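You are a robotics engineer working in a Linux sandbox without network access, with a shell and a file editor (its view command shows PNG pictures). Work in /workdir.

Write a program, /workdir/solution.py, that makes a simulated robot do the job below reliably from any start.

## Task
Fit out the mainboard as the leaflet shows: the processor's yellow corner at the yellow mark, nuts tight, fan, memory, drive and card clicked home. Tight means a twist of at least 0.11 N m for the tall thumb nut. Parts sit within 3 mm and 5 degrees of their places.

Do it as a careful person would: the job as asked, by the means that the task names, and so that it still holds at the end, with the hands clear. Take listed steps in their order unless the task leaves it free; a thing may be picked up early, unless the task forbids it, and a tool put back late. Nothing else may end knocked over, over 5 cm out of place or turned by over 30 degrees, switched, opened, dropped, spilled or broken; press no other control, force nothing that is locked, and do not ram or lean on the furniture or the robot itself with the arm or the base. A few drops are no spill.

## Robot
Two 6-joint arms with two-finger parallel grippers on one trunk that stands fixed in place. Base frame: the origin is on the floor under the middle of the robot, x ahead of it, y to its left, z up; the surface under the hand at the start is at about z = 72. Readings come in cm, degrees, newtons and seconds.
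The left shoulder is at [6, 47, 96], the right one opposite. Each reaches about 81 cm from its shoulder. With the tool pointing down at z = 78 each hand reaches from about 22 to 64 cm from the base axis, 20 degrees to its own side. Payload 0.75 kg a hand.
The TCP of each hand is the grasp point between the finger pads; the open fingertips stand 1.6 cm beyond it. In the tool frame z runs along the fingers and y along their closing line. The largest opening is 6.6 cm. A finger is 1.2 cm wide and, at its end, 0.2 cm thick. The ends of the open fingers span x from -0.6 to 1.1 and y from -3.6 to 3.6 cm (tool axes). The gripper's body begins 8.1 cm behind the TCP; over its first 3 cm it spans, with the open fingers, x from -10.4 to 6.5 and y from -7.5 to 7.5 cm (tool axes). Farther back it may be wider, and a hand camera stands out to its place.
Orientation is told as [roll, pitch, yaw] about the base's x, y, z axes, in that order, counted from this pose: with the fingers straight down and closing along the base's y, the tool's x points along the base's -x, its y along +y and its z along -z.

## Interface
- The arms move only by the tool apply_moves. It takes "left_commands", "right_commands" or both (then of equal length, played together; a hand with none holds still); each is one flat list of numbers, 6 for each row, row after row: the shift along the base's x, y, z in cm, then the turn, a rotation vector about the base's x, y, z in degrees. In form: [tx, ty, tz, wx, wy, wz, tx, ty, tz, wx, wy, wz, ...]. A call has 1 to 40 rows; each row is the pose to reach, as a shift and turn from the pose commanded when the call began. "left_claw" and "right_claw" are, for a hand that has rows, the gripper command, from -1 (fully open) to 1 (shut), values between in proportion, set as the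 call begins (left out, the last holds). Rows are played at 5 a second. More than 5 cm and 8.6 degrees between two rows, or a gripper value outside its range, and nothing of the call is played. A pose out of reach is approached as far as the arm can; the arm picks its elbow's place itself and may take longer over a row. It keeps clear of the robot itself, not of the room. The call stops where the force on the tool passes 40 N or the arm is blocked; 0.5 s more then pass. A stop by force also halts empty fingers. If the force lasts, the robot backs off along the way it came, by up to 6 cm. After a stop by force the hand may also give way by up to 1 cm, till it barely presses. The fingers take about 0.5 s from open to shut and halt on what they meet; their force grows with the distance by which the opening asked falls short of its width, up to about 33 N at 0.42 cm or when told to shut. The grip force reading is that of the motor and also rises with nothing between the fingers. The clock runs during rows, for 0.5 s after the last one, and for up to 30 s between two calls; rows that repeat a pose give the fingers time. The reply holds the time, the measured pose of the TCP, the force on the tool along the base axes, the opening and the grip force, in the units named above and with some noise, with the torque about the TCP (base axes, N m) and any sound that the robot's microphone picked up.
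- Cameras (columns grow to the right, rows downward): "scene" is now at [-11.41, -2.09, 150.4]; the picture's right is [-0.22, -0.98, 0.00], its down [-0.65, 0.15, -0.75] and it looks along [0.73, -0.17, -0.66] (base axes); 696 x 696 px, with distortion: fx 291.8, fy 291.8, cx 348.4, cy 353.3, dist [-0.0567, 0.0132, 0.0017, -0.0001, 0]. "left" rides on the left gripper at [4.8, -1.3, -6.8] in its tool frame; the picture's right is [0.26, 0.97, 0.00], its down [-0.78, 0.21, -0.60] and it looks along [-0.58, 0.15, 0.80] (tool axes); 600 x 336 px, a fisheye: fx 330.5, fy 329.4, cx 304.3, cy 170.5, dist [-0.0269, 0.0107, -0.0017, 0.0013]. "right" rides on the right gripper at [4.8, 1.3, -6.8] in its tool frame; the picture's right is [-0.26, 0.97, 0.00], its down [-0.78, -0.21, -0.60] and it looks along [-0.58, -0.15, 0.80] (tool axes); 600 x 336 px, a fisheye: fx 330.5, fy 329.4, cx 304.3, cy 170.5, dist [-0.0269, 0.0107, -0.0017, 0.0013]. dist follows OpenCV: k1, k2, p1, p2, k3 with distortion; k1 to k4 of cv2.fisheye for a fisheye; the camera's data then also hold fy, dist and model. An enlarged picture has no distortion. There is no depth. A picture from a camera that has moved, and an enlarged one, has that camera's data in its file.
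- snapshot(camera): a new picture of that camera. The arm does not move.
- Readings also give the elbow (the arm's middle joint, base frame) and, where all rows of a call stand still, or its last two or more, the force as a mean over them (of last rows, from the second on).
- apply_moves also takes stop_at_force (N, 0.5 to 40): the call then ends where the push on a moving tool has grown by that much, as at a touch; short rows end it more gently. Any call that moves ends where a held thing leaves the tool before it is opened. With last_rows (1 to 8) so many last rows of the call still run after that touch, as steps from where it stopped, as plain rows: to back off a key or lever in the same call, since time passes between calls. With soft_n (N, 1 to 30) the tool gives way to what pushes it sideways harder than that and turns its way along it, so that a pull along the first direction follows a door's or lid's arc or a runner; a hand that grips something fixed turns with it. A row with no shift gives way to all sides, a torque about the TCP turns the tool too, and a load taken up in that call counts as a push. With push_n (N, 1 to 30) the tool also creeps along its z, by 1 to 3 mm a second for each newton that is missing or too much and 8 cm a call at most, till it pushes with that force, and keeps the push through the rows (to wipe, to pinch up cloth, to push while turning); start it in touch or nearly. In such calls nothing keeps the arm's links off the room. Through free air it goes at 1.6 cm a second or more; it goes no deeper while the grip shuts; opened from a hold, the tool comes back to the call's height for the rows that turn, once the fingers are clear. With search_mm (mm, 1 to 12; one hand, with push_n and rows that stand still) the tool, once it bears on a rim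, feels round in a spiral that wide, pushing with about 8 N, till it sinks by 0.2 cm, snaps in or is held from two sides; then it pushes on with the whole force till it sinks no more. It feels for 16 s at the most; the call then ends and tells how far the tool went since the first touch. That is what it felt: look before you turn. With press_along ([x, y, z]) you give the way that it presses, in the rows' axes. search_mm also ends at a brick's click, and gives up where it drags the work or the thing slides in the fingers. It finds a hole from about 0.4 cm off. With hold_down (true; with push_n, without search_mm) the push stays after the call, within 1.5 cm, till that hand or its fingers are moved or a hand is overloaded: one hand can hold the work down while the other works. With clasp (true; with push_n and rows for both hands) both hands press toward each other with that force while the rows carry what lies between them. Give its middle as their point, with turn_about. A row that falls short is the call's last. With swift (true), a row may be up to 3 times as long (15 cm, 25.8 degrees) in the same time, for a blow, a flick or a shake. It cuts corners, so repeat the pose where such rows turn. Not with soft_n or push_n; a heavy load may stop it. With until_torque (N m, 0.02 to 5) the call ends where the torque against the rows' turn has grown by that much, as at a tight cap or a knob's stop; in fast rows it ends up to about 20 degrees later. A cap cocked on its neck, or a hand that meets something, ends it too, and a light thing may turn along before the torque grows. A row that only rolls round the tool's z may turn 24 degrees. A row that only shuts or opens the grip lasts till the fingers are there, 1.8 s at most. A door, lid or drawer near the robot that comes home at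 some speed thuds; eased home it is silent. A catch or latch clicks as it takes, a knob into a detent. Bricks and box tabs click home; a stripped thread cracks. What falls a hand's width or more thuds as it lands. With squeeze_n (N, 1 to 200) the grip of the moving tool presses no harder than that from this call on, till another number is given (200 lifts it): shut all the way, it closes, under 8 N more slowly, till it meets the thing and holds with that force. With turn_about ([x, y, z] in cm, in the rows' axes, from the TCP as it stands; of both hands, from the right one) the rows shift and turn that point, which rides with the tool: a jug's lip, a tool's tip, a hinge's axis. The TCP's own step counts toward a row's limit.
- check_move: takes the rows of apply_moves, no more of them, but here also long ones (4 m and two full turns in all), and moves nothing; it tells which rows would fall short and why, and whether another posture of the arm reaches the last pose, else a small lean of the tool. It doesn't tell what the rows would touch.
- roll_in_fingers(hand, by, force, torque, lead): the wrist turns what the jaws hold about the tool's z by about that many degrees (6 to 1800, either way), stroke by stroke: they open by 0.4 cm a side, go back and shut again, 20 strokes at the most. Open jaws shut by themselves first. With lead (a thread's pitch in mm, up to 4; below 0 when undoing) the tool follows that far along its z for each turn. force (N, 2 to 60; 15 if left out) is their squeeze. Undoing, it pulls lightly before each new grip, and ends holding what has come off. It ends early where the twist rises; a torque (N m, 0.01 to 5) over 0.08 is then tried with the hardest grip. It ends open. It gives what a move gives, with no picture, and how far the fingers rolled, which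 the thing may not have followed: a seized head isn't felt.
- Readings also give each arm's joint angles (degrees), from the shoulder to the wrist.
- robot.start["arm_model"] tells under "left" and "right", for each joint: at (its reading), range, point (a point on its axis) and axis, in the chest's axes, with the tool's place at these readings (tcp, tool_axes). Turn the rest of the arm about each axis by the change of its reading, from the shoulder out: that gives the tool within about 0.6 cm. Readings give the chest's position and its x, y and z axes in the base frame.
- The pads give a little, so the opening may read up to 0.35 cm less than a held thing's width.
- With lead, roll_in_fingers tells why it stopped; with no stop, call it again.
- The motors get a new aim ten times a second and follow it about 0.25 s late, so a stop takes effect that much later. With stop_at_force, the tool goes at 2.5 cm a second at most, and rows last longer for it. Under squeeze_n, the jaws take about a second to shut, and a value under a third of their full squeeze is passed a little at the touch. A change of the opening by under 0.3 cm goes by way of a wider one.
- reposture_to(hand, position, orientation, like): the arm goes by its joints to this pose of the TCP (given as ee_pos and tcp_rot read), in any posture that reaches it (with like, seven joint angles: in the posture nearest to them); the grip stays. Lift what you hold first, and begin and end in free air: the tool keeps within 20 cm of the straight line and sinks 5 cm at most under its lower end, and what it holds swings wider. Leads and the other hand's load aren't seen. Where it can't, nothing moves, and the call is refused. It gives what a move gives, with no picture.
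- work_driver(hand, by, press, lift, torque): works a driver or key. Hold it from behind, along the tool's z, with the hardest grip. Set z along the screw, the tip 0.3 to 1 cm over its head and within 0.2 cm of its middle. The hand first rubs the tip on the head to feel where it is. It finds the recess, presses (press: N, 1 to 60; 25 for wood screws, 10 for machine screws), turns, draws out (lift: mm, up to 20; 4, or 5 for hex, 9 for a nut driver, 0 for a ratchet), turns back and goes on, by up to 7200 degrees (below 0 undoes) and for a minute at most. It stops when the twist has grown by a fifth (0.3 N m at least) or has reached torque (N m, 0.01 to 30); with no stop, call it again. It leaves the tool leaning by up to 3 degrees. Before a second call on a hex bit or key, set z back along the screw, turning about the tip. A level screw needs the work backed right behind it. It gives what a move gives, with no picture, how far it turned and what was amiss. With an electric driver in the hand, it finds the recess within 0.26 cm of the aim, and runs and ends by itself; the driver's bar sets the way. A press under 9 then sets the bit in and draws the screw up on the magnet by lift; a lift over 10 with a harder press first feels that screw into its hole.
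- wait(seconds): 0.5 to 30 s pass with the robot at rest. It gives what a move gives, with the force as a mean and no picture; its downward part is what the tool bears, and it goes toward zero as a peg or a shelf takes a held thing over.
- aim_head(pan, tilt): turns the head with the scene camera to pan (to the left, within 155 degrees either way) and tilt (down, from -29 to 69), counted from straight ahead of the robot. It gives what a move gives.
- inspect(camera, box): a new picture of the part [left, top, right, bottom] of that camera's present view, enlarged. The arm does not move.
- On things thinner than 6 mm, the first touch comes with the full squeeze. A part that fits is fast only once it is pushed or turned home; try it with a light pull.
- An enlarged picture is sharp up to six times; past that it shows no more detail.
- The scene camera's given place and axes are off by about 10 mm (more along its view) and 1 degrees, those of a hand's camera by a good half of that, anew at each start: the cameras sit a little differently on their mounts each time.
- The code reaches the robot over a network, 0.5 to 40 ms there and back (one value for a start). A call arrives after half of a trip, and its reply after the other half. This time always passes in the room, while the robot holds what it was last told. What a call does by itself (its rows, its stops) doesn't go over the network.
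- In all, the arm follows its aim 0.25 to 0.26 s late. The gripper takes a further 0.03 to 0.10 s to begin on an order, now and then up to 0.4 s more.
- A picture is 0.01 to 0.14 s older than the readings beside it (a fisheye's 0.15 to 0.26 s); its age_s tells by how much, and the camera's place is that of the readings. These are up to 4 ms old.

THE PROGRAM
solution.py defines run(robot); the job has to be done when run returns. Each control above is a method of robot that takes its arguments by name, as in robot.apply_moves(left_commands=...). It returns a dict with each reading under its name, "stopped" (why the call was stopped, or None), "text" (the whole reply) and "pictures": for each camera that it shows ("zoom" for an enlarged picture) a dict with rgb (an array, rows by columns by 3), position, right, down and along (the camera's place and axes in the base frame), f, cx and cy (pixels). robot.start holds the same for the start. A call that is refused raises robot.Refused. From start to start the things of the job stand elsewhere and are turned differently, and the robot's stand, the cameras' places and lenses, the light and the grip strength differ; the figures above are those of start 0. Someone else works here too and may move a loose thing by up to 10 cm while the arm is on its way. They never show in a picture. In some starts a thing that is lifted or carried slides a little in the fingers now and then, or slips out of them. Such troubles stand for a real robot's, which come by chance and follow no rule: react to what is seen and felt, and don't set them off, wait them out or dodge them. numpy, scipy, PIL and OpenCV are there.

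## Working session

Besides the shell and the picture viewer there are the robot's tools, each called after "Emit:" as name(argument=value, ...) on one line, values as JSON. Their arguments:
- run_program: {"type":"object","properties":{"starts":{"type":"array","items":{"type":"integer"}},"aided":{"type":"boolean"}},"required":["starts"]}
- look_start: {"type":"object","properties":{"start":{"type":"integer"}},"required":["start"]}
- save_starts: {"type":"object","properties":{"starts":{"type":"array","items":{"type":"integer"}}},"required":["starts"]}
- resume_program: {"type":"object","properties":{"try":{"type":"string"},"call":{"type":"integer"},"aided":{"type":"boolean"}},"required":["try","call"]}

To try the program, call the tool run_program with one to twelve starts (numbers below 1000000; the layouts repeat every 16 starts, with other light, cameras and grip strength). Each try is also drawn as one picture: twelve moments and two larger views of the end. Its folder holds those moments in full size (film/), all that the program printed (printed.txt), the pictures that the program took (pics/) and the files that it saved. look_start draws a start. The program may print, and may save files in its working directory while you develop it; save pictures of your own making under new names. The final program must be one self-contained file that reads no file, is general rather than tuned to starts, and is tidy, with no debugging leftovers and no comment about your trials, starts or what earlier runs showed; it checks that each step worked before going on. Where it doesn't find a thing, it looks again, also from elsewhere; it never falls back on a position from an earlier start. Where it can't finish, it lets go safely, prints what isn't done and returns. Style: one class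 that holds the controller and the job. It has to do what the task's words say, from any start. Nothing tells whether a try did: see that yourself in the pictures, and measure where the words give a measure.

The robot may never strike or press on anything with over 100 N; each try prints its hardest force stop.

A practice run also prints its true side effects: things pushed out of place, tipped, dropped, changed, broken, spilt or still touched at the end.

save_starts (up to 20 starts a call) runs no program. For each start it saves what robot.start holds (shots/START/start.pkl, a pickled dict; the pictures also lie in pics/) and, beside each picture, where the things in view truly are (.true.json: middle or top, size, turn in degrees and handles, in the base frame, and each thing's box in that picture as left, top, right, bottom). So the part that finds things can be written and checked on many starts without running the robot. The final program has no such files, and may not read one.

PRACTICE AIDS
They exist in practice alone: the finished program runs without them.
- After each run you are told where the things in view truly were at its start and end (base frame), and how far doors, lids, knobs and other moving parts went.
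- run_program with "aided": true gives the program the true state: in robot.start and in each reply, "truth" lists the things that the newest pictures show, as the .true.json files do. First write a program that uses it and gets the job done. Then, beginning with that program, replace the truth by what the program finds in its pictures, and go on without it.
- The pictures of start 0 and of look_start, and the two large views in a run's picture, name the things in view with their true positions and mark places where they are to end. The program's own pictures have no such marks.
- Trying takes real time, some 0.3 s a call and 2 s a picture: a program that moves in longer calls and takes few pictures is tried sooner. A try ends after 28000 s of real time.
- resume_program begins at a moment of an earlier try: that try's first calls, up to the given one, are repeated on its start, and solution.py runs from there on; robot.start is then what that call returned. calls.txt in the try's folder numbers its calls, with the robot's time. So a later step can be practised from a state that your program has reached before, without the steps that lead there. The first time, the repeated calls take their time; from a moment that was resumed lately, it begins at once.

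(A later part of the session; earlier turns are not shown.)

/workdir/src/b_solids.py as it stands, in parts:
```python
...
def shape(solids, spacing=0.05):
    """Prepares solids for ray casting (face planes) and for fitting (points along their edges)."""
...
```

Emit:
run_program(starts=[107,111,110,105])

```text
start 107: the program ran to its end; ended at 1933 s after 1014 calls; force stops 0; side effects: none; picture: runs/056_start107/film.png
truly, at the start (base frame, cm): processor middle [47.0, 11.0, 74.4], turned -90.0 degrees; finned heatsink middle [52.2, 32.5, 74.4], turned -103.0 degrees; tall thumb nut middle [42.3, 7.4, 75.1], turned -114.0 degrees; tall thumb nut middle [40.8, 13.2, 75.1], turned -100.0 degrees; tall thumb nut middle [37.6, 18.3, 75.1], turned -99.0 degrees; tall thumb nut middle [40.6, 29.3, 75.1], turned -167.0 degrees; white heatsink fan middle [53.8, 11.7, 73.9], turned -69.0 degrees; red memory stick middle [39.9, -31.5, 75.0], turned 180.0 degrees; red memory stick middle [44.9, -31.5, 75.0], turned 180.0 degrees; plug-in drive middle [42.5, -43.0, 75.0], turned -90.0 degrees; graphics card middle [53.9, -41.0, 74.7], turned 102.0 degrees; blue kit board middle [48.5, -8.0, 73.2], turned -90.0 degrees; test mainboard middle [50.3, -8.0, 75.6], turned -90.0 degrees
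truly, at the end (base frame, cm): finned heatsink middle [53.0, -6.5, 77.5], turned 89.0 degrees; tall thumb nut middle [56.0, -2.7, 78.4], turned 32.0 degrees; tall thumb nut middle [50.0, -10.5, 78.4], turned -115.0 degrees; tall thumb nut middle [50.0, -2.7, 78.4], turned -26.0 degrees; tall thumb nut middle [56.0, -10.5, 78.4], turned -67.0 degrees; white heatsink fan middle [53.0, -6.5, 79.2], turned 179.0 degrees; red memory stick middle [51.9, -17.2, 77.2], turned -91.0 degrees; red memory stick middle [51.9, -14.8, 77.2], turned -91.0 degrees; plug-in drive middle [42.3, -13.9, 77.2], turned -90.0 degrees; graphics card middle [42.9, -4.4, 78.9], turned -90.0 degrees; blue brush middle [37.0, 66.3, 72.3], turned -82.0 degrees; plastic spudger middle [41.0, 66.0, 72.2], turned -94.0 degrees; laptop battery middle [38.0, -69.0, 72.8], turned -89.0 degrees; alcohol pad middle [49.0, 65.0, 73.4], turned -90.0 degrees; solid state drive middle [47.0, -65.0, 72.7], turned -92.0 degrees; blue parts tray middle [42.5, -76.0, 72.9], turned -90.0 degrees
Fitting the processor: the fingers don't get round the processor
The twist on a nut reads 0.19 N m.
The twist on a nut reads 0.19 N m.
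The twist on a nut reads 0.13 N m.
The twist on a nut reads 0.17 N m.
All parts are fitted.

start 111: the program ran to its end; ended at 1328 s after 688 calls; force stops 0; side effects: none; picture: runs/056_start111/film.png
truly, at the start (base frame, cm): processor middle [42.0, 16.0, 74.4], turned -90.0 degrees; finned heatsink middle [38.5, 39.2, 74.0], turned 24.0 degrees; tall thumb nut middle [29.7, 16.6, 72.8], turned -7.0 degrees; tall thumb nut middle [34.5, 21.2, 75.1], turned -90.0 degrees; tall thumb nut middle [37.1, 25.6, 75.1], turned 23.0 degrees; tall thumb nut middle [37.4, 29.1, 75.1], turned -177.0 degrees; white heatsink fan middle [50.5, 16.0, 73.9], turned -90.0 degrees; red memory stick middle [34.9, -26.5, 75.0], turned -180.0 degrees; red memory stick middle [39.9, -26.5, 75.0], turned -180.0 degrees; plug-in drive middle [37.5, -38.0, 75.0], turned -90.0 degrees; graphics card middle [48.8, -27.0, 76.7], turned -90.0 degrees; blue kit board middle [43.5, -3.0, 73.2], turned -90.0 degrees; test mainboard middle [45.3, -3.0, 75.6], turned -90.0 degrees; mainboard leaflet middle [69.0, 9.1, 85.7], turned -92.0 degrees
truly, at the end (base frame, cm): finned heatsink middle [48.0, -1.5, 77.5], turned 90.0 degrees; tall thumb nut middle [45.0, -5.4, 78.4], turned 130.0 degrees; tall thumb nut middle [44.9, 2.4, 78.4], turned 11.0 degrees; tall thumb nut middle [51.0, -5.3, 78.4], turned 16.0 degrees; tall thumb nut middle [50.9, 2.5, 78.4], turned -11.0 degrees; white heatsink fan middle [48.0, -1.5, 79.2], turned -90.0 degrees; red memory stick middle [47.0, -12.1, 77.2], turned -90.0 degrees; red memory stick middle [47.0, -9.7, 77.2], turned -90.0 degrees; plug-in drive middle [37.4, -8.9, 77.2], turned -91.0 degrees; graphics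 card middle [37.8, 0.6, 78.9], turned -90.0 degrees; laptop battery middle [33.0, -64.0, 72.8], turned -89.0 degrees; solid state drive middle [42.0, -60.0, 72.7], turned -92.0 degrees; blue brush middle [32.0, 71.3, 72.3], turned -82.0 degrees; plastic spudger middle [36.0, 71.0, 72.2], turned -94.0 degrees; blue parts tray middle [37.5, -71.0, 72.9], turned -90.0 degrees; alcohol pad middle [44.0, 70.0, 73.4], turned -90.0 degrees
The twist on a nut reads 0.18 N m.
The twist on a nut reads 0.17 N m.
The twist on a nut reads 0.18 N m.
The twist on a nut reads 0.19 N m.
All parts are fitted.

start 110: the program ran to its end; ended at 1339 s after 701 calls; force stops 0; side effects: none; picture: runs/056_start110/film.png
truly, at the start (base frame, cm): processor middle [37.0, 6.0, 74.4], turned -90.0 degrees; finned heatsink middle [40.7, 16.0, 74.6], turned -5.0 degrees; tall thumb nut middle [32.6, 7.8, 75.1], turned 167.0 degrees; tall thumb nut middle [31.0, 12.9, 75.1], turned -44.0 degrees; tall thumb nut middle [26.7, 17.5, 75.1], turned 16.0 degrees; tall thumb nut middle [27.7, 23.8, 75.1], turned -126.0 degrees; white heatsink fan middle [44.0, 4.6, 73.9], turned 41.0 degrees; red memory stick middle [29.9, -36.5, 75.0], turned -180.0 degrees; red memory stick middle [34.9, -36.5, 75.0], turned -180.0 degrees; plug-in drive middle [32.5, -48.0, 75.0], turned -90.0 degrees; graphics card middle [45.8, -28.5, 74.0], turned 180.0 degrees; test mainboard middle [40.3, -13.0, 75.6], turned -90.0 degrees; blue kit board middle [38.5, -13.0, 73.2], turned -90.0 degrees; mainboard leaflet middle [66.6, 1.3, 85.7], turned -96.0 degrees; computer mouse middle [65.4, -40.9, 74.1], turned -94.0 degrees
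truly, at the end (base frame, cm): finned heatsink middle [42.6, -11.6, 77.5], turned -90.0 degrees; tall thumb nut middle [45.6, -7.8, 78.4], turned 72.0 degrees; tall thumb nut middle [45.5, -15.6, 78.4], turned 169.0 degrees; tall thumb nut middle [39.5, -15.5, 78.4], turned -39.0 degrees; tall thumb nut middle [39.6, -7.7, 78.4], turned -99.0 degrees; white heatsink fan middle [42.6, -11.6, 79.2], turned 89.0 degrees; red memory stick middle [41.5, -22.2, 77.2], turned -91.0 degrees; red memory stick middle [41.5, -19.8, 77.2], turned -91.0 degrees; plug-in drive middle [31.9, -18.9, 77.2], turned -90.0 degrees; graphics card middle [32.5, -9.4, 78.9], turned -91.0 degrees; blue brush middle [27.0, 61.3, 72.3], turned -82.0 degrees; plastic spudger middle [31.0, 61.0, 72.2], turned -94.0 degrees; alcohol pad middle [39.0, 60.0, 73.4], turned -90.0 degrees; solid state drive middle [37.0, -70.0, 72.7], turned -92.0 degrees; laptop battery middle [28.0, -74.0, 72.8], turned -89.0 degrees; blue parts tray middle [32.5, -81.0, 72.9], turned -90.0 degrees
Fitting the nut: the nut doesn't go home
The twist on a nut reads 0.14 N m.
The twist on a nut reads 0.19 N m.
The twist on a nut reads 0.13 N m.
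The twist on a nut reads 0.27 N m.
Fitting the card: the fingers missed the card
All parts are fitted.

start 105: the program ran to its end; ended at 1345 s after 690 calls; force stops 0; side effects: none; picture: runs/056_start105/film.png
truly, at the start (base frame, cm): processor middle [37.0, 6.0, 74.4], turned -90.0 degrees; finned heatsink middle [41.5, 23.8, 74.6], turned 161.0 degrees; tall thumb nut middle [27.2, 0.9, 75.1], turned -165.0 degrees; tall thumb nut middle [31.2, 11.4, 75.1], turned -113.0 degrees; tall thumb nut middle [32.0, 17.0, 75.1], turned 163.0 degrees; tall thumb nut middle [26.7, 22.0, 75.1], turned -172.0 degrees; white heatsink fan middle [45.5, 6.0, 73.9], turned -90.0 degrees; red memory stick middle [29.9, -36.5, 75.0], turned 180.0 degrees; red memory stick middle [34.9, -36.5, 75.0], turned 180.0 degrees; plug-in drive middle [32.4, -48.0, 75.0], turned -90.0 degrees; graphics card middle [50.5, -36.3, 74.0], turned -102.0 degrees; test mainboard middle [40.3, -13.0, 75.6], turned -90.0 degrees; blue kit board middle [38.5, -13.0, 73.2], turned -90.0 degrees; mainboard leaflet middle [62.9, -0.7, 85.7], turned -91.0 degrees; computer mouse middle [65.4, -40.9, 74.1], turned -94.0 degrees
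truly, at the end (base frame, cm): finned heatsink middle [42.7, -11.5, 77.5], turned 89.0 degrees; tall thumb nut middle [45.7, -7.7, 78.4], turned -40.0 degrees; tall thumb nut middle [45.6, -15.5, 78.4], turned -143.0 degrees; tall thumb nut middle [39.7, -7.7, 78.4], turned 167.0 degrees; tall thumb nut middle [39.6, -15.5, 78.4], turned 46.0 degrees; white heatsink fan middle [42.7, -11.5, 79.2], turned -1.0 degrees; red memory stick middle [41.5, -22.2, 77.2], turned -91.0 degrees; red memory stick middle [41.6, -19.8, 77.2], turned -91.0 degrees; plug-in drive middle [32.0, -18.9, 77.2], turned -91.0 degrees; graphics card middle [32.6, -9.4, 78.9], turned -91.0 degrees; blue brush middle [27.0, 61.3, 72.3], turned -82.0 degrees; plastic spudger middle [31.0, 61.0, 72.2], turned -94.0 degrees; alcohol pad middle [39.0, 60.0, 73.4], turned -90.0 degrees; solid state drive middle [37.0, -70.0, 72.7], turned -92.0 degrees; laptop battery middle [28.0, -74.0, 72.8], turned -89.0 degrees; blue kit board middle [38.5, -13.0, 73.2], turned -90.0 degrees
Fitting the nut: the nut doesn't go home
The twist on a nut reads 0.29 N m.
The twist on a nut reads 0.22 N m.
The twist on a nut reads 0.21 N m.
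The twist on a nut reads 0.26 N m.
All parts are fitted.
```

```bash
cd /workdir; for r in runs/056_*; do echo $r; ls -l --time-style=full-iso $r | awk '{print $7,$9}' | cut -c1-8,19-; ls -lt --time-style=full-iso $r/pics | sed -n '2p;$p' | awk '{print $7,$9}'; done; cmp solution.py tools/solution_1641.py && echo same
```

```text
runs/056_start105
 
00:00:00 calls.txt
17:22:12 film
00:00:00 film.png
17:20:17 pics
17:20:48 printed.txt
16:41:41 solution.py
00:00:00.000000000 000_left.json
00:00:00.000000000 737_zoom.png
runs/056_start107
 
00:00:00 calls.txt
17:46:57 film
00:00:00 film.png
17:43:49 pics
17:44:45 printed.txt
16:41:42 solution.py
00:00:00.000000000 000_left.json
00:00:00.000000000 992_zoom.png
runs/056_start110
 
00:00:00 calls.txt
17:22:14 film
00:00:00 film.png
17:20:15 pics
17:20:49 printed.txt
16:41:41 solution.py
00:00:00.000000000 000_left.json
00:00:00.000000000 746_zoom.png
runs/056_start111
 
00:00:00 calls.txt
17:22:08 film
00:00:00 film.png
17:20:08 pics
17:20:44 printed.txt
16:41:39 solution.py
00:00:00.000000000 000_left.json
00:00:00.000000000 731_zoom.png
same
```

View /workdir/runs/056_start107/film.png

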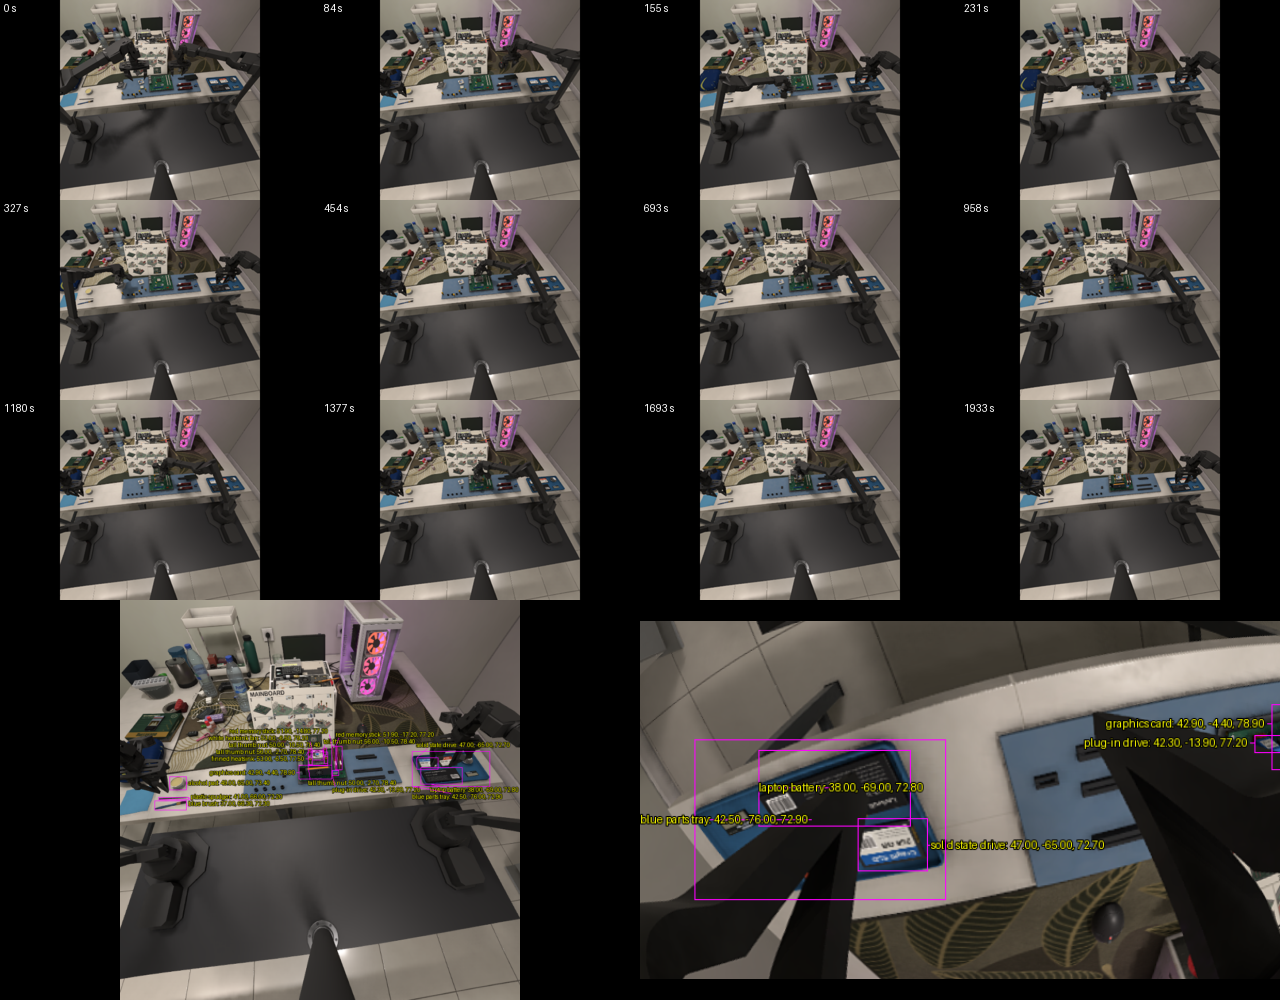

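```bash
cd /workdir; for r in runs/056_* runs/054_*; do echo "== $r"; grep -i -n "heard\|left the\|slip\|stopp\|thud\|crack" $r/calls.txt | cut -c1-110 | head -30; done; head -5 runs/056_start110/calls.txt; cat tools/sheet.py; ls runs/056_start110/pics | sed -n 1,60p | tr '\n' ' '
```

```text
== runs/056_start105
== runs/056_start107
== runs/056_start110
== runs/056_start111
== runs/054_start101
== runs/054_start103
== runs/054_start106
== runs/054_start109
1 1.2 s reposture_to
2 1.9 s reposture_to
3 6.1 s apply_moves
4 6.1 s snapshot
5 11.1 s inspect
import sys, glob, cv2, numpy as np
run, a, b, out = sys.argv[1], int(sys.argv[2]), int(sys.argv[3]), sys.argv[4]
fs = sorted(glob.glob(f'/workdir/runs/{run}/pics/*.png'))[a:b or None]
tiles = []
for f in fs:
    im = cv2.imread(f); s = min(480 / im.shape[1], 340 / im.shape[0]); im = cv2.resize(im, None, fx=s, fy=s, interpolation=cv2.INTER_AREA)
    im = (255 * (im / 255) ** 0.7).astype(np.uint8)
    t = np.zeros((340, 480, 3), np.uint8); t[:im.shape[0], :im.shape[1]] = im
    cv2.putText(t, f.split('/')[-1], (3, 15), 0, .5, (0, 255, 255), 1); tiles.append(t)
while len(tiles) % 4: tiles.append(0 * tiles[0])
cv2.imwrite(out, np.vstack([np.hstack(tiles[k:k + 4]) for k in range(0, len(tiles), 4)]))
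000_left.json 000_left.png 000_right.json 000_right.png 000_scene.json 000_scene.png 005_scene.json 005_scene.png 006_zoom.json 006_zoom.png 008_zoom.json 008_zoom.png 009_zoom.json 009_zoom.png 010_right.json 010_right.png 013_right.json 013_right.png 014_right.json 014_right.png 017_right.json 017_right.png 018_left.json 018_left.png 023_left.json 023_left.png 024_left.json 024_left.png 027_left.json 027_left.png 032_right.json 032_right.png 034_zoom.json 034_zoom.png 039_zoom.json 039_zoom.png 042_zoom.json 042_zoom.png 044_zoom.json 044_zoom.png 054_zoom.json 054_zoom.png 059_zoom.json 059_zoom.png 064_left.json 064_left.png 066_zoom.json 066_zoom.png 071_zoom.json 071_zoom.png 075_zoom.json 075_zoom.png 077_zoom.json 077_zoom.png 084_zoom.json 084_zoom.png 089_zoom.json 089_zoom.png 093_right.json 093_right.png 
```

```bash
cd /workdir; grep -n "#" solution.py | cut -c1-170; grep -n "DEV\|self.say\|checkpoint\|traceback\|open(\|pickle\|truth" solution.py; grep -n "^class \|^def run\|^import\|^from" solution.py; sed -n 1,25p solution.py
```

```text
15:# ---------------------------------------------------------------- poses (4 x 4, cm)
82:# ---------------------------------------------------------------- shapes made of convex solids
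210:# ---------------------------------------------------------------- the kit (cm; colours are RGB and 1 if matt, 0 if shiny)
353:# ---------------------------------------------------------------- fitting shapes to pictures
644:# ---------------------------------------------------------------- the arms' kinematics
707:# ---------------------------------------------------------------- how the parts are held, and where they go
709:# A nut goes down its stud by so much, and has to take such a twist.
711:# After the fingers have turned so many degrees, it is in the thread, is still free, is snug, and is surely down.
713:# The fingers' opening round a nut, the point of the tool at which they pinch it, and half of a short stroke (degrees).
787:# ---------------------------------------------------------------- the controller and the job
789:# What keeps the joints from their aims: their sag and their dead bands (degrees), the arm's weight and a load (N).
798:# What is unknown of each arm: its base's pose, its joints' zeros, its camera's mount, a rest that varies with posture,
799:# and how the mainboard has slid since it was last seen.
832:    # ------------------------------------------------------------ where the hands are
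852:    # ------------------------------------------------------------ moving
1034:    # ------------------------------------------------------------ seeing
1167:    # ------------------------------------------------------------ finding the mainboard and the parts
1281:    # ------------------------------------------------------------ planning
1413:    # ------------------------------------------------------------ taking and putting
1636:    # ------------------------------------------------------------ screwing
1809:    # ------------------------------------------------------------ the job
7:import re
8:from types import SimpleNamespace as Record
10:import cv2
11:import numpy as np
12:from scipy.spatial import ConvexHull
13:from scipy.spatial.transform import Rotation
804:class Fitter:
1918:def run(robot):
"""Fits out a mainboard with two arms: processor, heatsink, thumb nuts, fan, memory, drive and graphics card.

The parts are modelled as convex solids and found by fitting their edges to pictures. The mainboard, seen by the
hands' cameras, serves to learn each arm's errors. A planner picks for every part the hand and the grasp, and, where
no hand can both take and fit it, a detour by way of the table or from hand to hand.
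"""
import re
from types import SimpleNamespace as Record

import cv2
import numpy as np
from scipy.spatial import ConvexHull
from scipy.spatial.transform import Rotation

# ---------------------------------------------------------------- poses (4 x 4, cm)

X, Y, Z = np.eye(3)
DEG = np.pi / 180


def pose(at=(0, 0, 0), turn=(0, 0, 0)):
    """A pose from a place and a rotation, given as a matrix or as a rotation vector in degrees."""
    turn = np.array(turn, float)
    T = np.eye(4)
    T[:3, :3] = turn if turn.ndim == 2 else Rotation.from_rotvec(turn, degrees=True).as_matrix()
```

```bash
cd /workdir; export OMP_NUM_THREADS=1; python tools/sheet.py 056_start110 16 32 view/e110.png; python tools/sheet.py 056_start107 16 40 view/e107.png; python tools/sheet.py 056_start111 16 32 view/e111.png; python tools/sheet.py 056_start105 16 32 view/e105.png
```

```text
(no output)
```

View /workdir/view/e110.png

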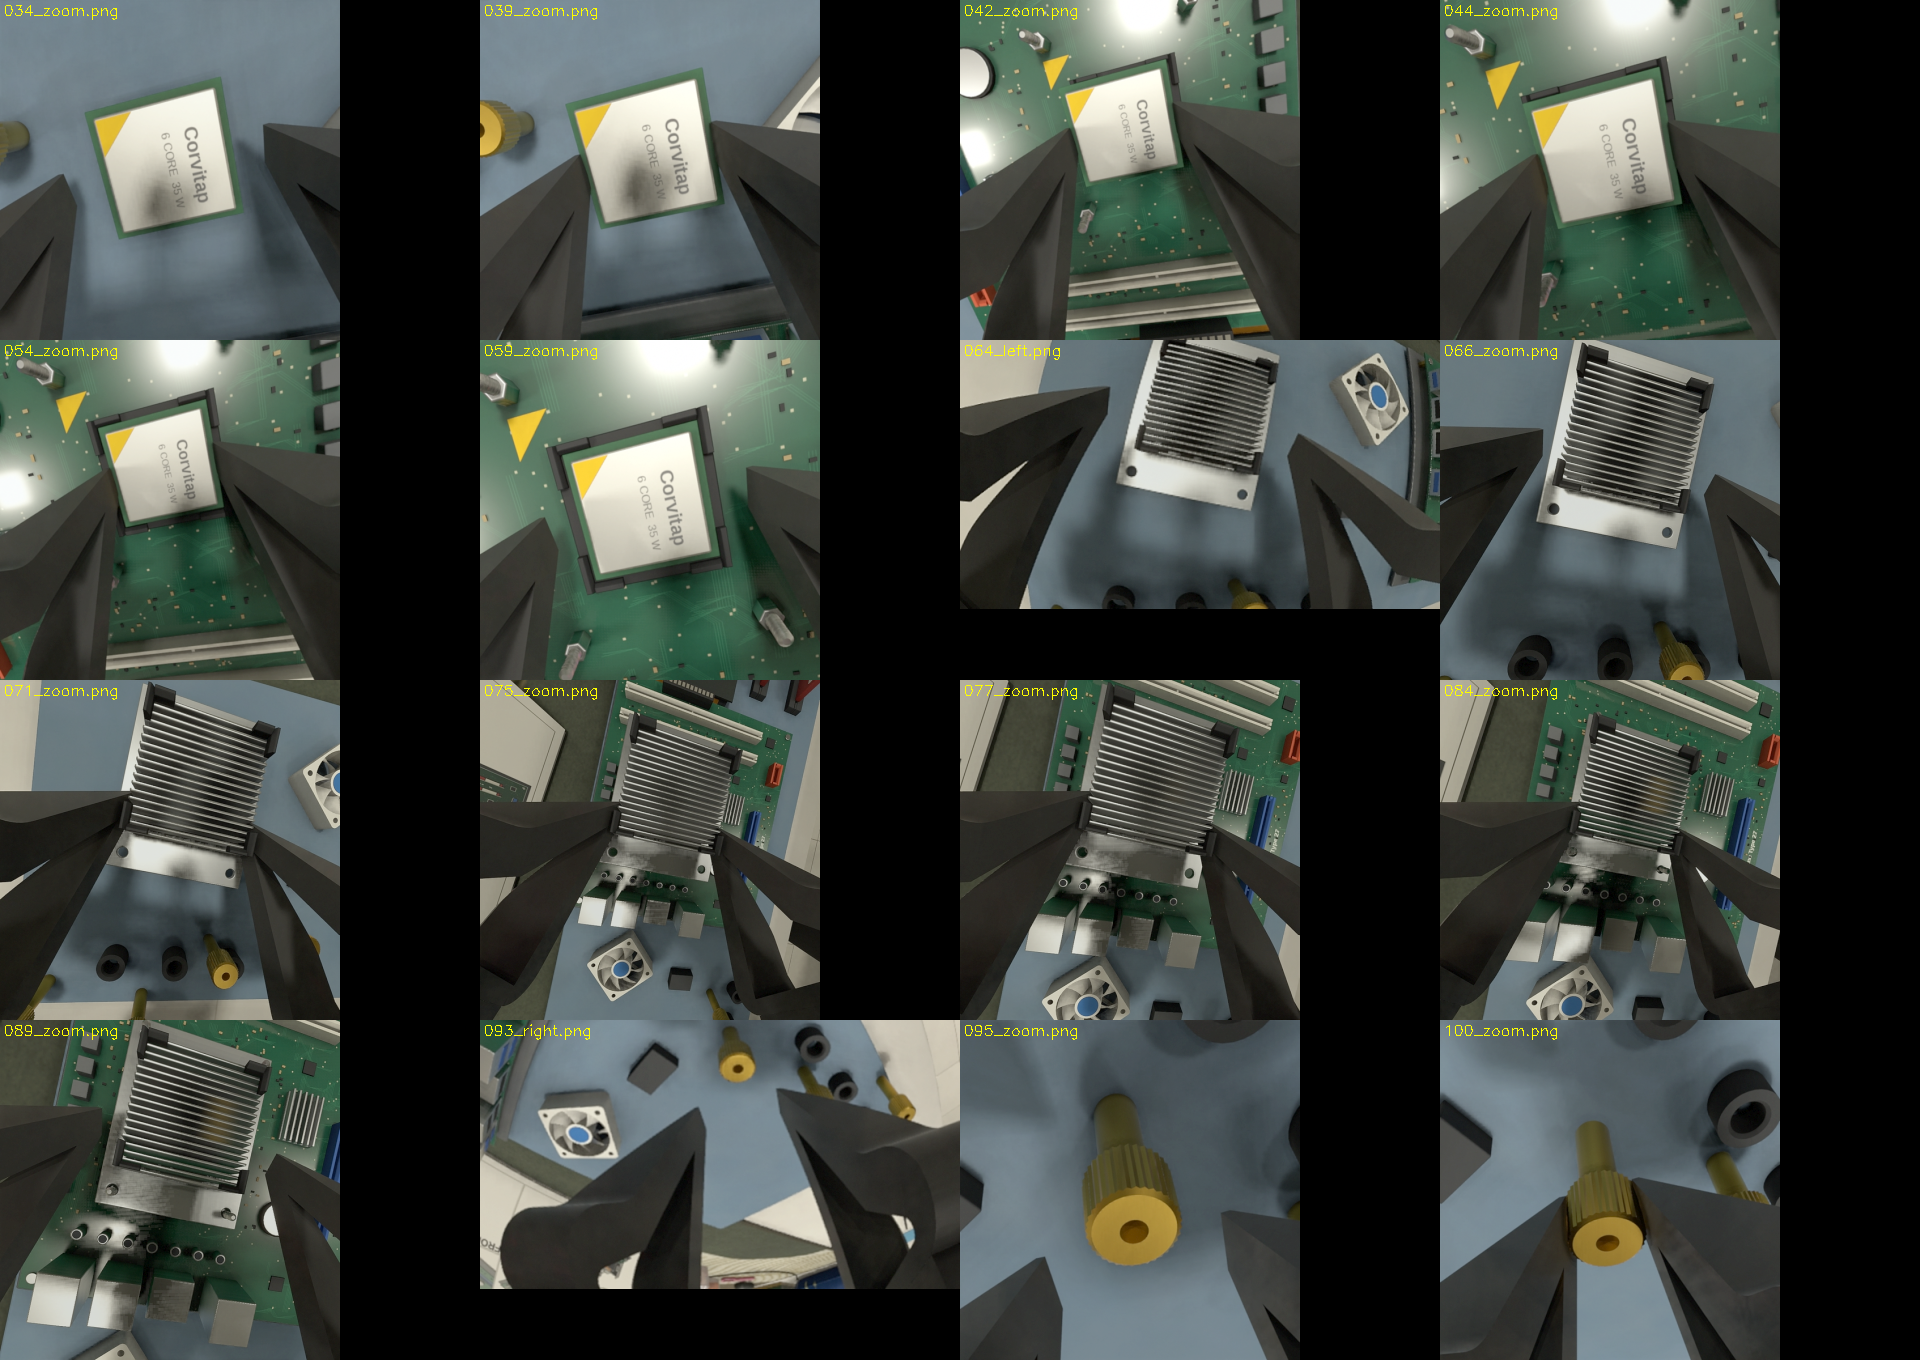

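View /workdir/view/e107.png

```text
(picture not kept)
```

```bash
cd /workdir; cat > tools/sheet2.py <<'EOF'
import sys, glob, os, cv2, numpy as np
out, specs = sys.argv[1], sys.argv[2:]
tiles = []
for spec in specs:
    run, a, b, step = spec.split(':')
    fs = sorted(glob.glob(f'/workdir/runs/{run}/pics/*.png'), key=lambda f: int(os.path.basename(f).split('_')[0]))
    fs = [f for f in fs if int(a) <= int(os.path.basename(f).split('_')[0]) <= int(b)][::int(step)]
    for f in fs:
        im = cv2.imread(f); s = min(300 / im.shape[1], 260 / im.shape[0]); im = cv2.resize(im, None, fx=s, fy=s, interpolation=cv2.INTER_AREA)
        im = (255 * (im / 255) ** 0.7).astype(np.uint8)
        t = np.zeros((260, 300, 3), np.uint8); t[:im.shape[0], :im.shape[1]] = im
        cv2.putText(t, run[-3:] + ' ' + os.path.basename(f), (3, 15), 0, .5, (0, 255, 255), 1); tiles.append(t)
while len(tiles) % 6: tiles.append(0 * tiles[0])
cv2.imwrite(out, np.vstack([np.hstack(tiles[k:k + 6]) for k in range(0, len(tiles), 6)]))
print(len(tiles))
EOF
python tools/sheet2.py view/f1.png 056_start107:100:165:1 056_start111:40:66:1 056_start105:40:66:1
```

```text
36
```

View /workdir/view/f1.png

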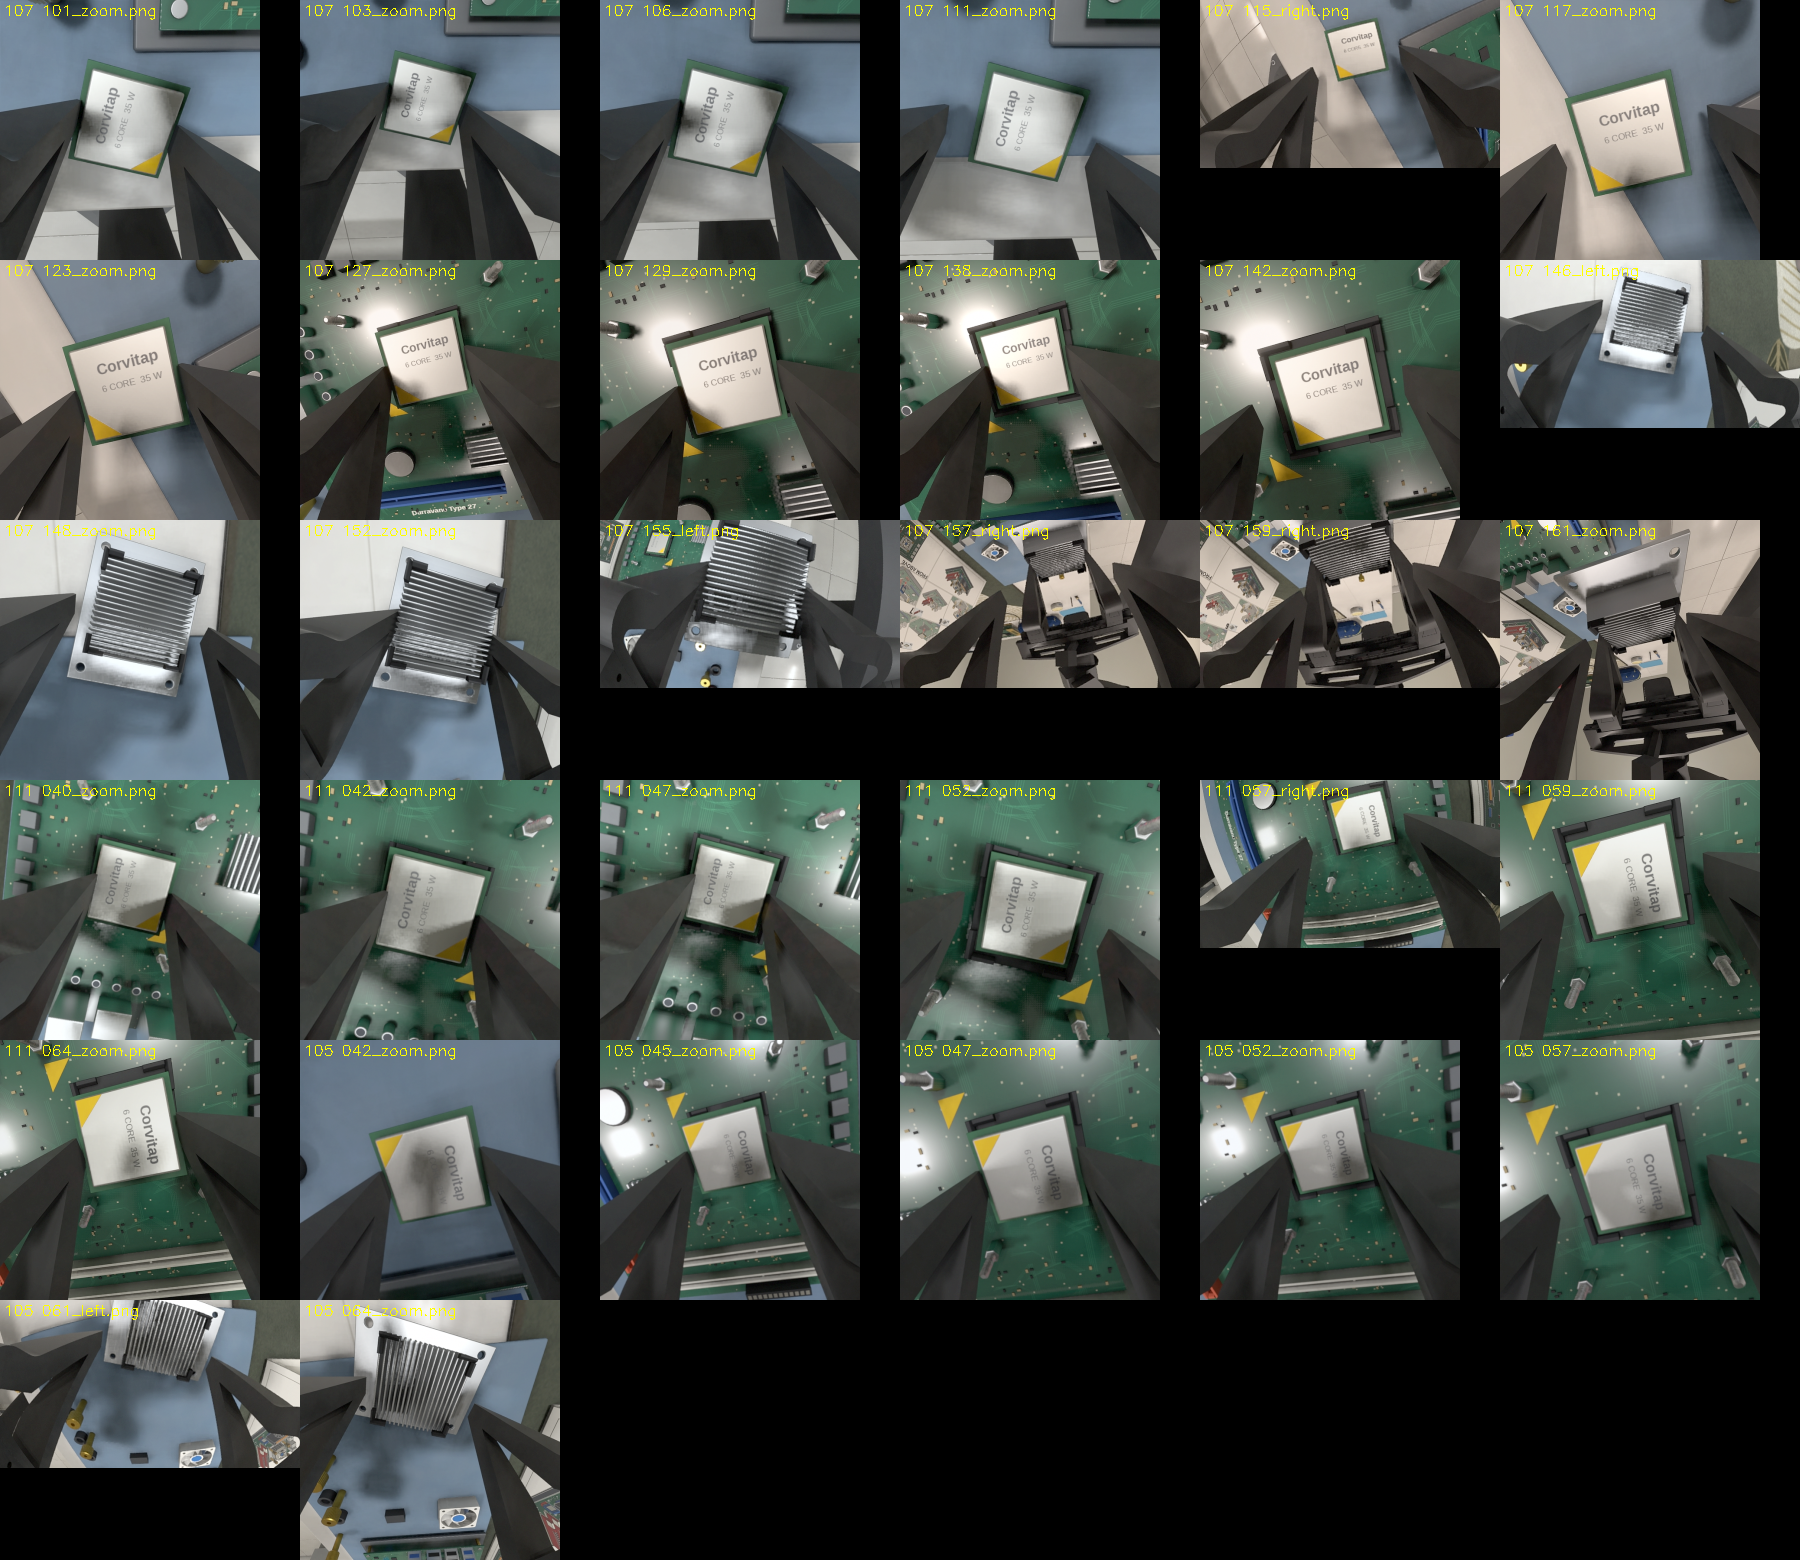

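```bash
cd /workdir; python tools/sheet2.py view/f2.png 056_start111:65:90:1 056_start110:655:760:1
```

```text
36
```

View /workdir/view/f2.png

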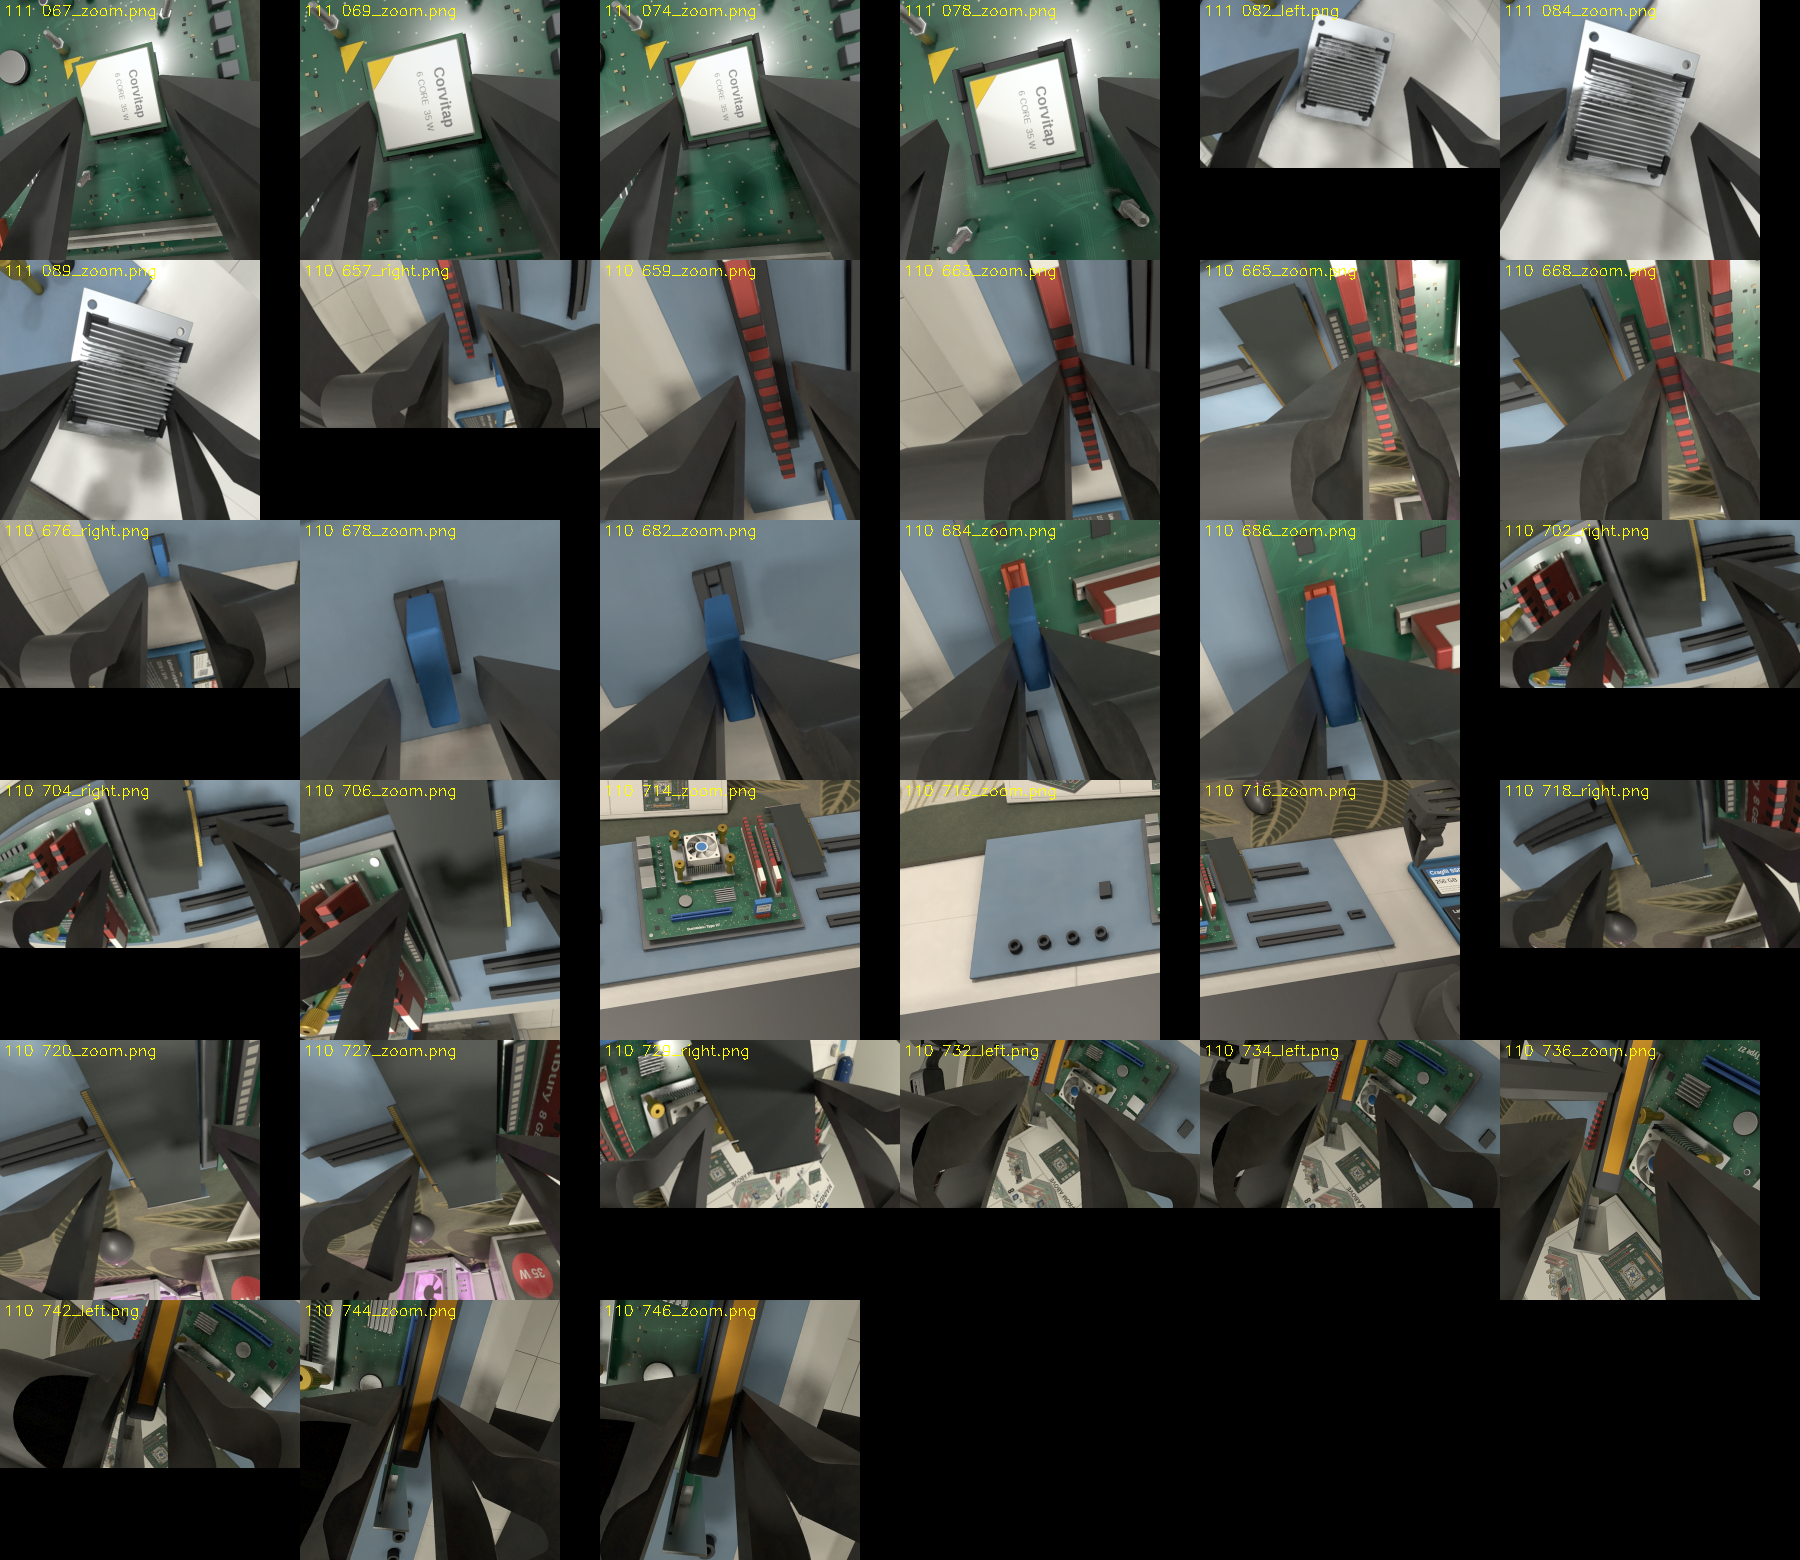

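```bash
cd /workdir; for r in runs/049_* runs/054_*; do echo "== $r"; cut -c1-140 $r/printed.txt | head -24; done; cmp solution.py runs/056_start107/solution.py && echo "solution.py is the file that was run"
```

```text
== runs/049_start53
The twist of a nut reads 0.07 N m at the most.
All parts are fitted.
== runs/049_start57
Fitting the heatsink: stopped in row 8 (right hand): the held thing left the tool; the commanded pose is now the measured one
Fitting the nut: the nut doesn't go home
Fitting the nut: the nut doesn't go home
Fitting the nut: stopped in row 9 (left hand): the held thing left the tool; the commanded pose is now the measured one
All parts are fitted.
== runs/049_start61
Fitting the heatsink: the heatsink doesn't go home
The twist of a nut reads 0.08 N m at the most.
Tightening a nut: the fingers slid off the nut
All parts are fitted.
== runs/049_start95
Fitting the processor: stopped in row 13 (left hand): the held thing left the tool; the commanded pose is now the measured one
The twist of a nut reads 0.07 N m at the most.
Fitting the nut: the nut doesn't go home
Tightening a nut: the fingers slid off the nut
Fitting the card: the card doesn't go home
All parts are fitted.
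== runs/054_start101
Fitting the nut: the nut doesn't go home
Fitting the nut: the nut doesn't go home
Fitting the nut: the nut doesn't go home
Fitting the nut: the nut doesn't go home
Fitting the nut: the nut doesn't go home
The twist on a nut reads 0.15 N m.
The twist on a nut reads 0.16 N m.
The twist on a nut reads 0.12 N m.
The twist on a nut reads 0.18 N m.
Fitting the drive: the drive doesn't go home
All parts are fitted.
== runs/054_start103
The twist on a nut reads 0.20 N m.
The twist on a nut reads 0.10 N m.
The twist on a nut reads 0.20 N m.
The twist on a nut reads 0.25 N m.
Fitting the card: the fingers missed the card
Fitting the card: the card doesn't go home
Fitting the card: the card doesn't go home
Trying again: out of reach
Giving up: out of reach
Withdrawing the left hand: out of reach
Not fitted: card
== runs/054_start106
Fitting the processor: the processor doesn't go home
Fitting the nut: the nut doesn't go home
Fitting the nut: the nut doesn't go home
The twist on a nut reads 0.22 N m.
The twist on a nut reads 0.22 N m.
The twist on a nut reads 0.21 N m.
The twist on a nut reads 0.25 N m.
Fitting the stick: no hand can get at the stick
Fitting the stick: no hand can get at the stick
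Fitting the stick: no hand can get at the stick
Fitting the stick: no hand can get at the stick
Fitting the stick: no hand can get at the stick
Fitting the stick: no hand can get at the stick
Fitting the stick: no hand can get at the stick
Fitting the stick: no hand can get at the stick
Fitting the stick: no hand can get at the stick
Fitting the stick: no hand can get at the stick
Fitting the stick: no hand can get at the stick
Giving up: the stick can't be fitted
Not fitted: stick, drive, card
== runs/054_start109
Fitting the heatsink: the heatsink doesn't go home
Fitting the nut: the nut doesn't go home
Fitting the nut: the nut doesn't go home
The twist on a nut reads 0.23 N m.
The twist on a nut reads 0.22 N m.
The twist on a nut reads 0.13 N m.
The twist on a nut reads 0.18 N m.
All parts are fitted.
solution.py is the file that was run
```

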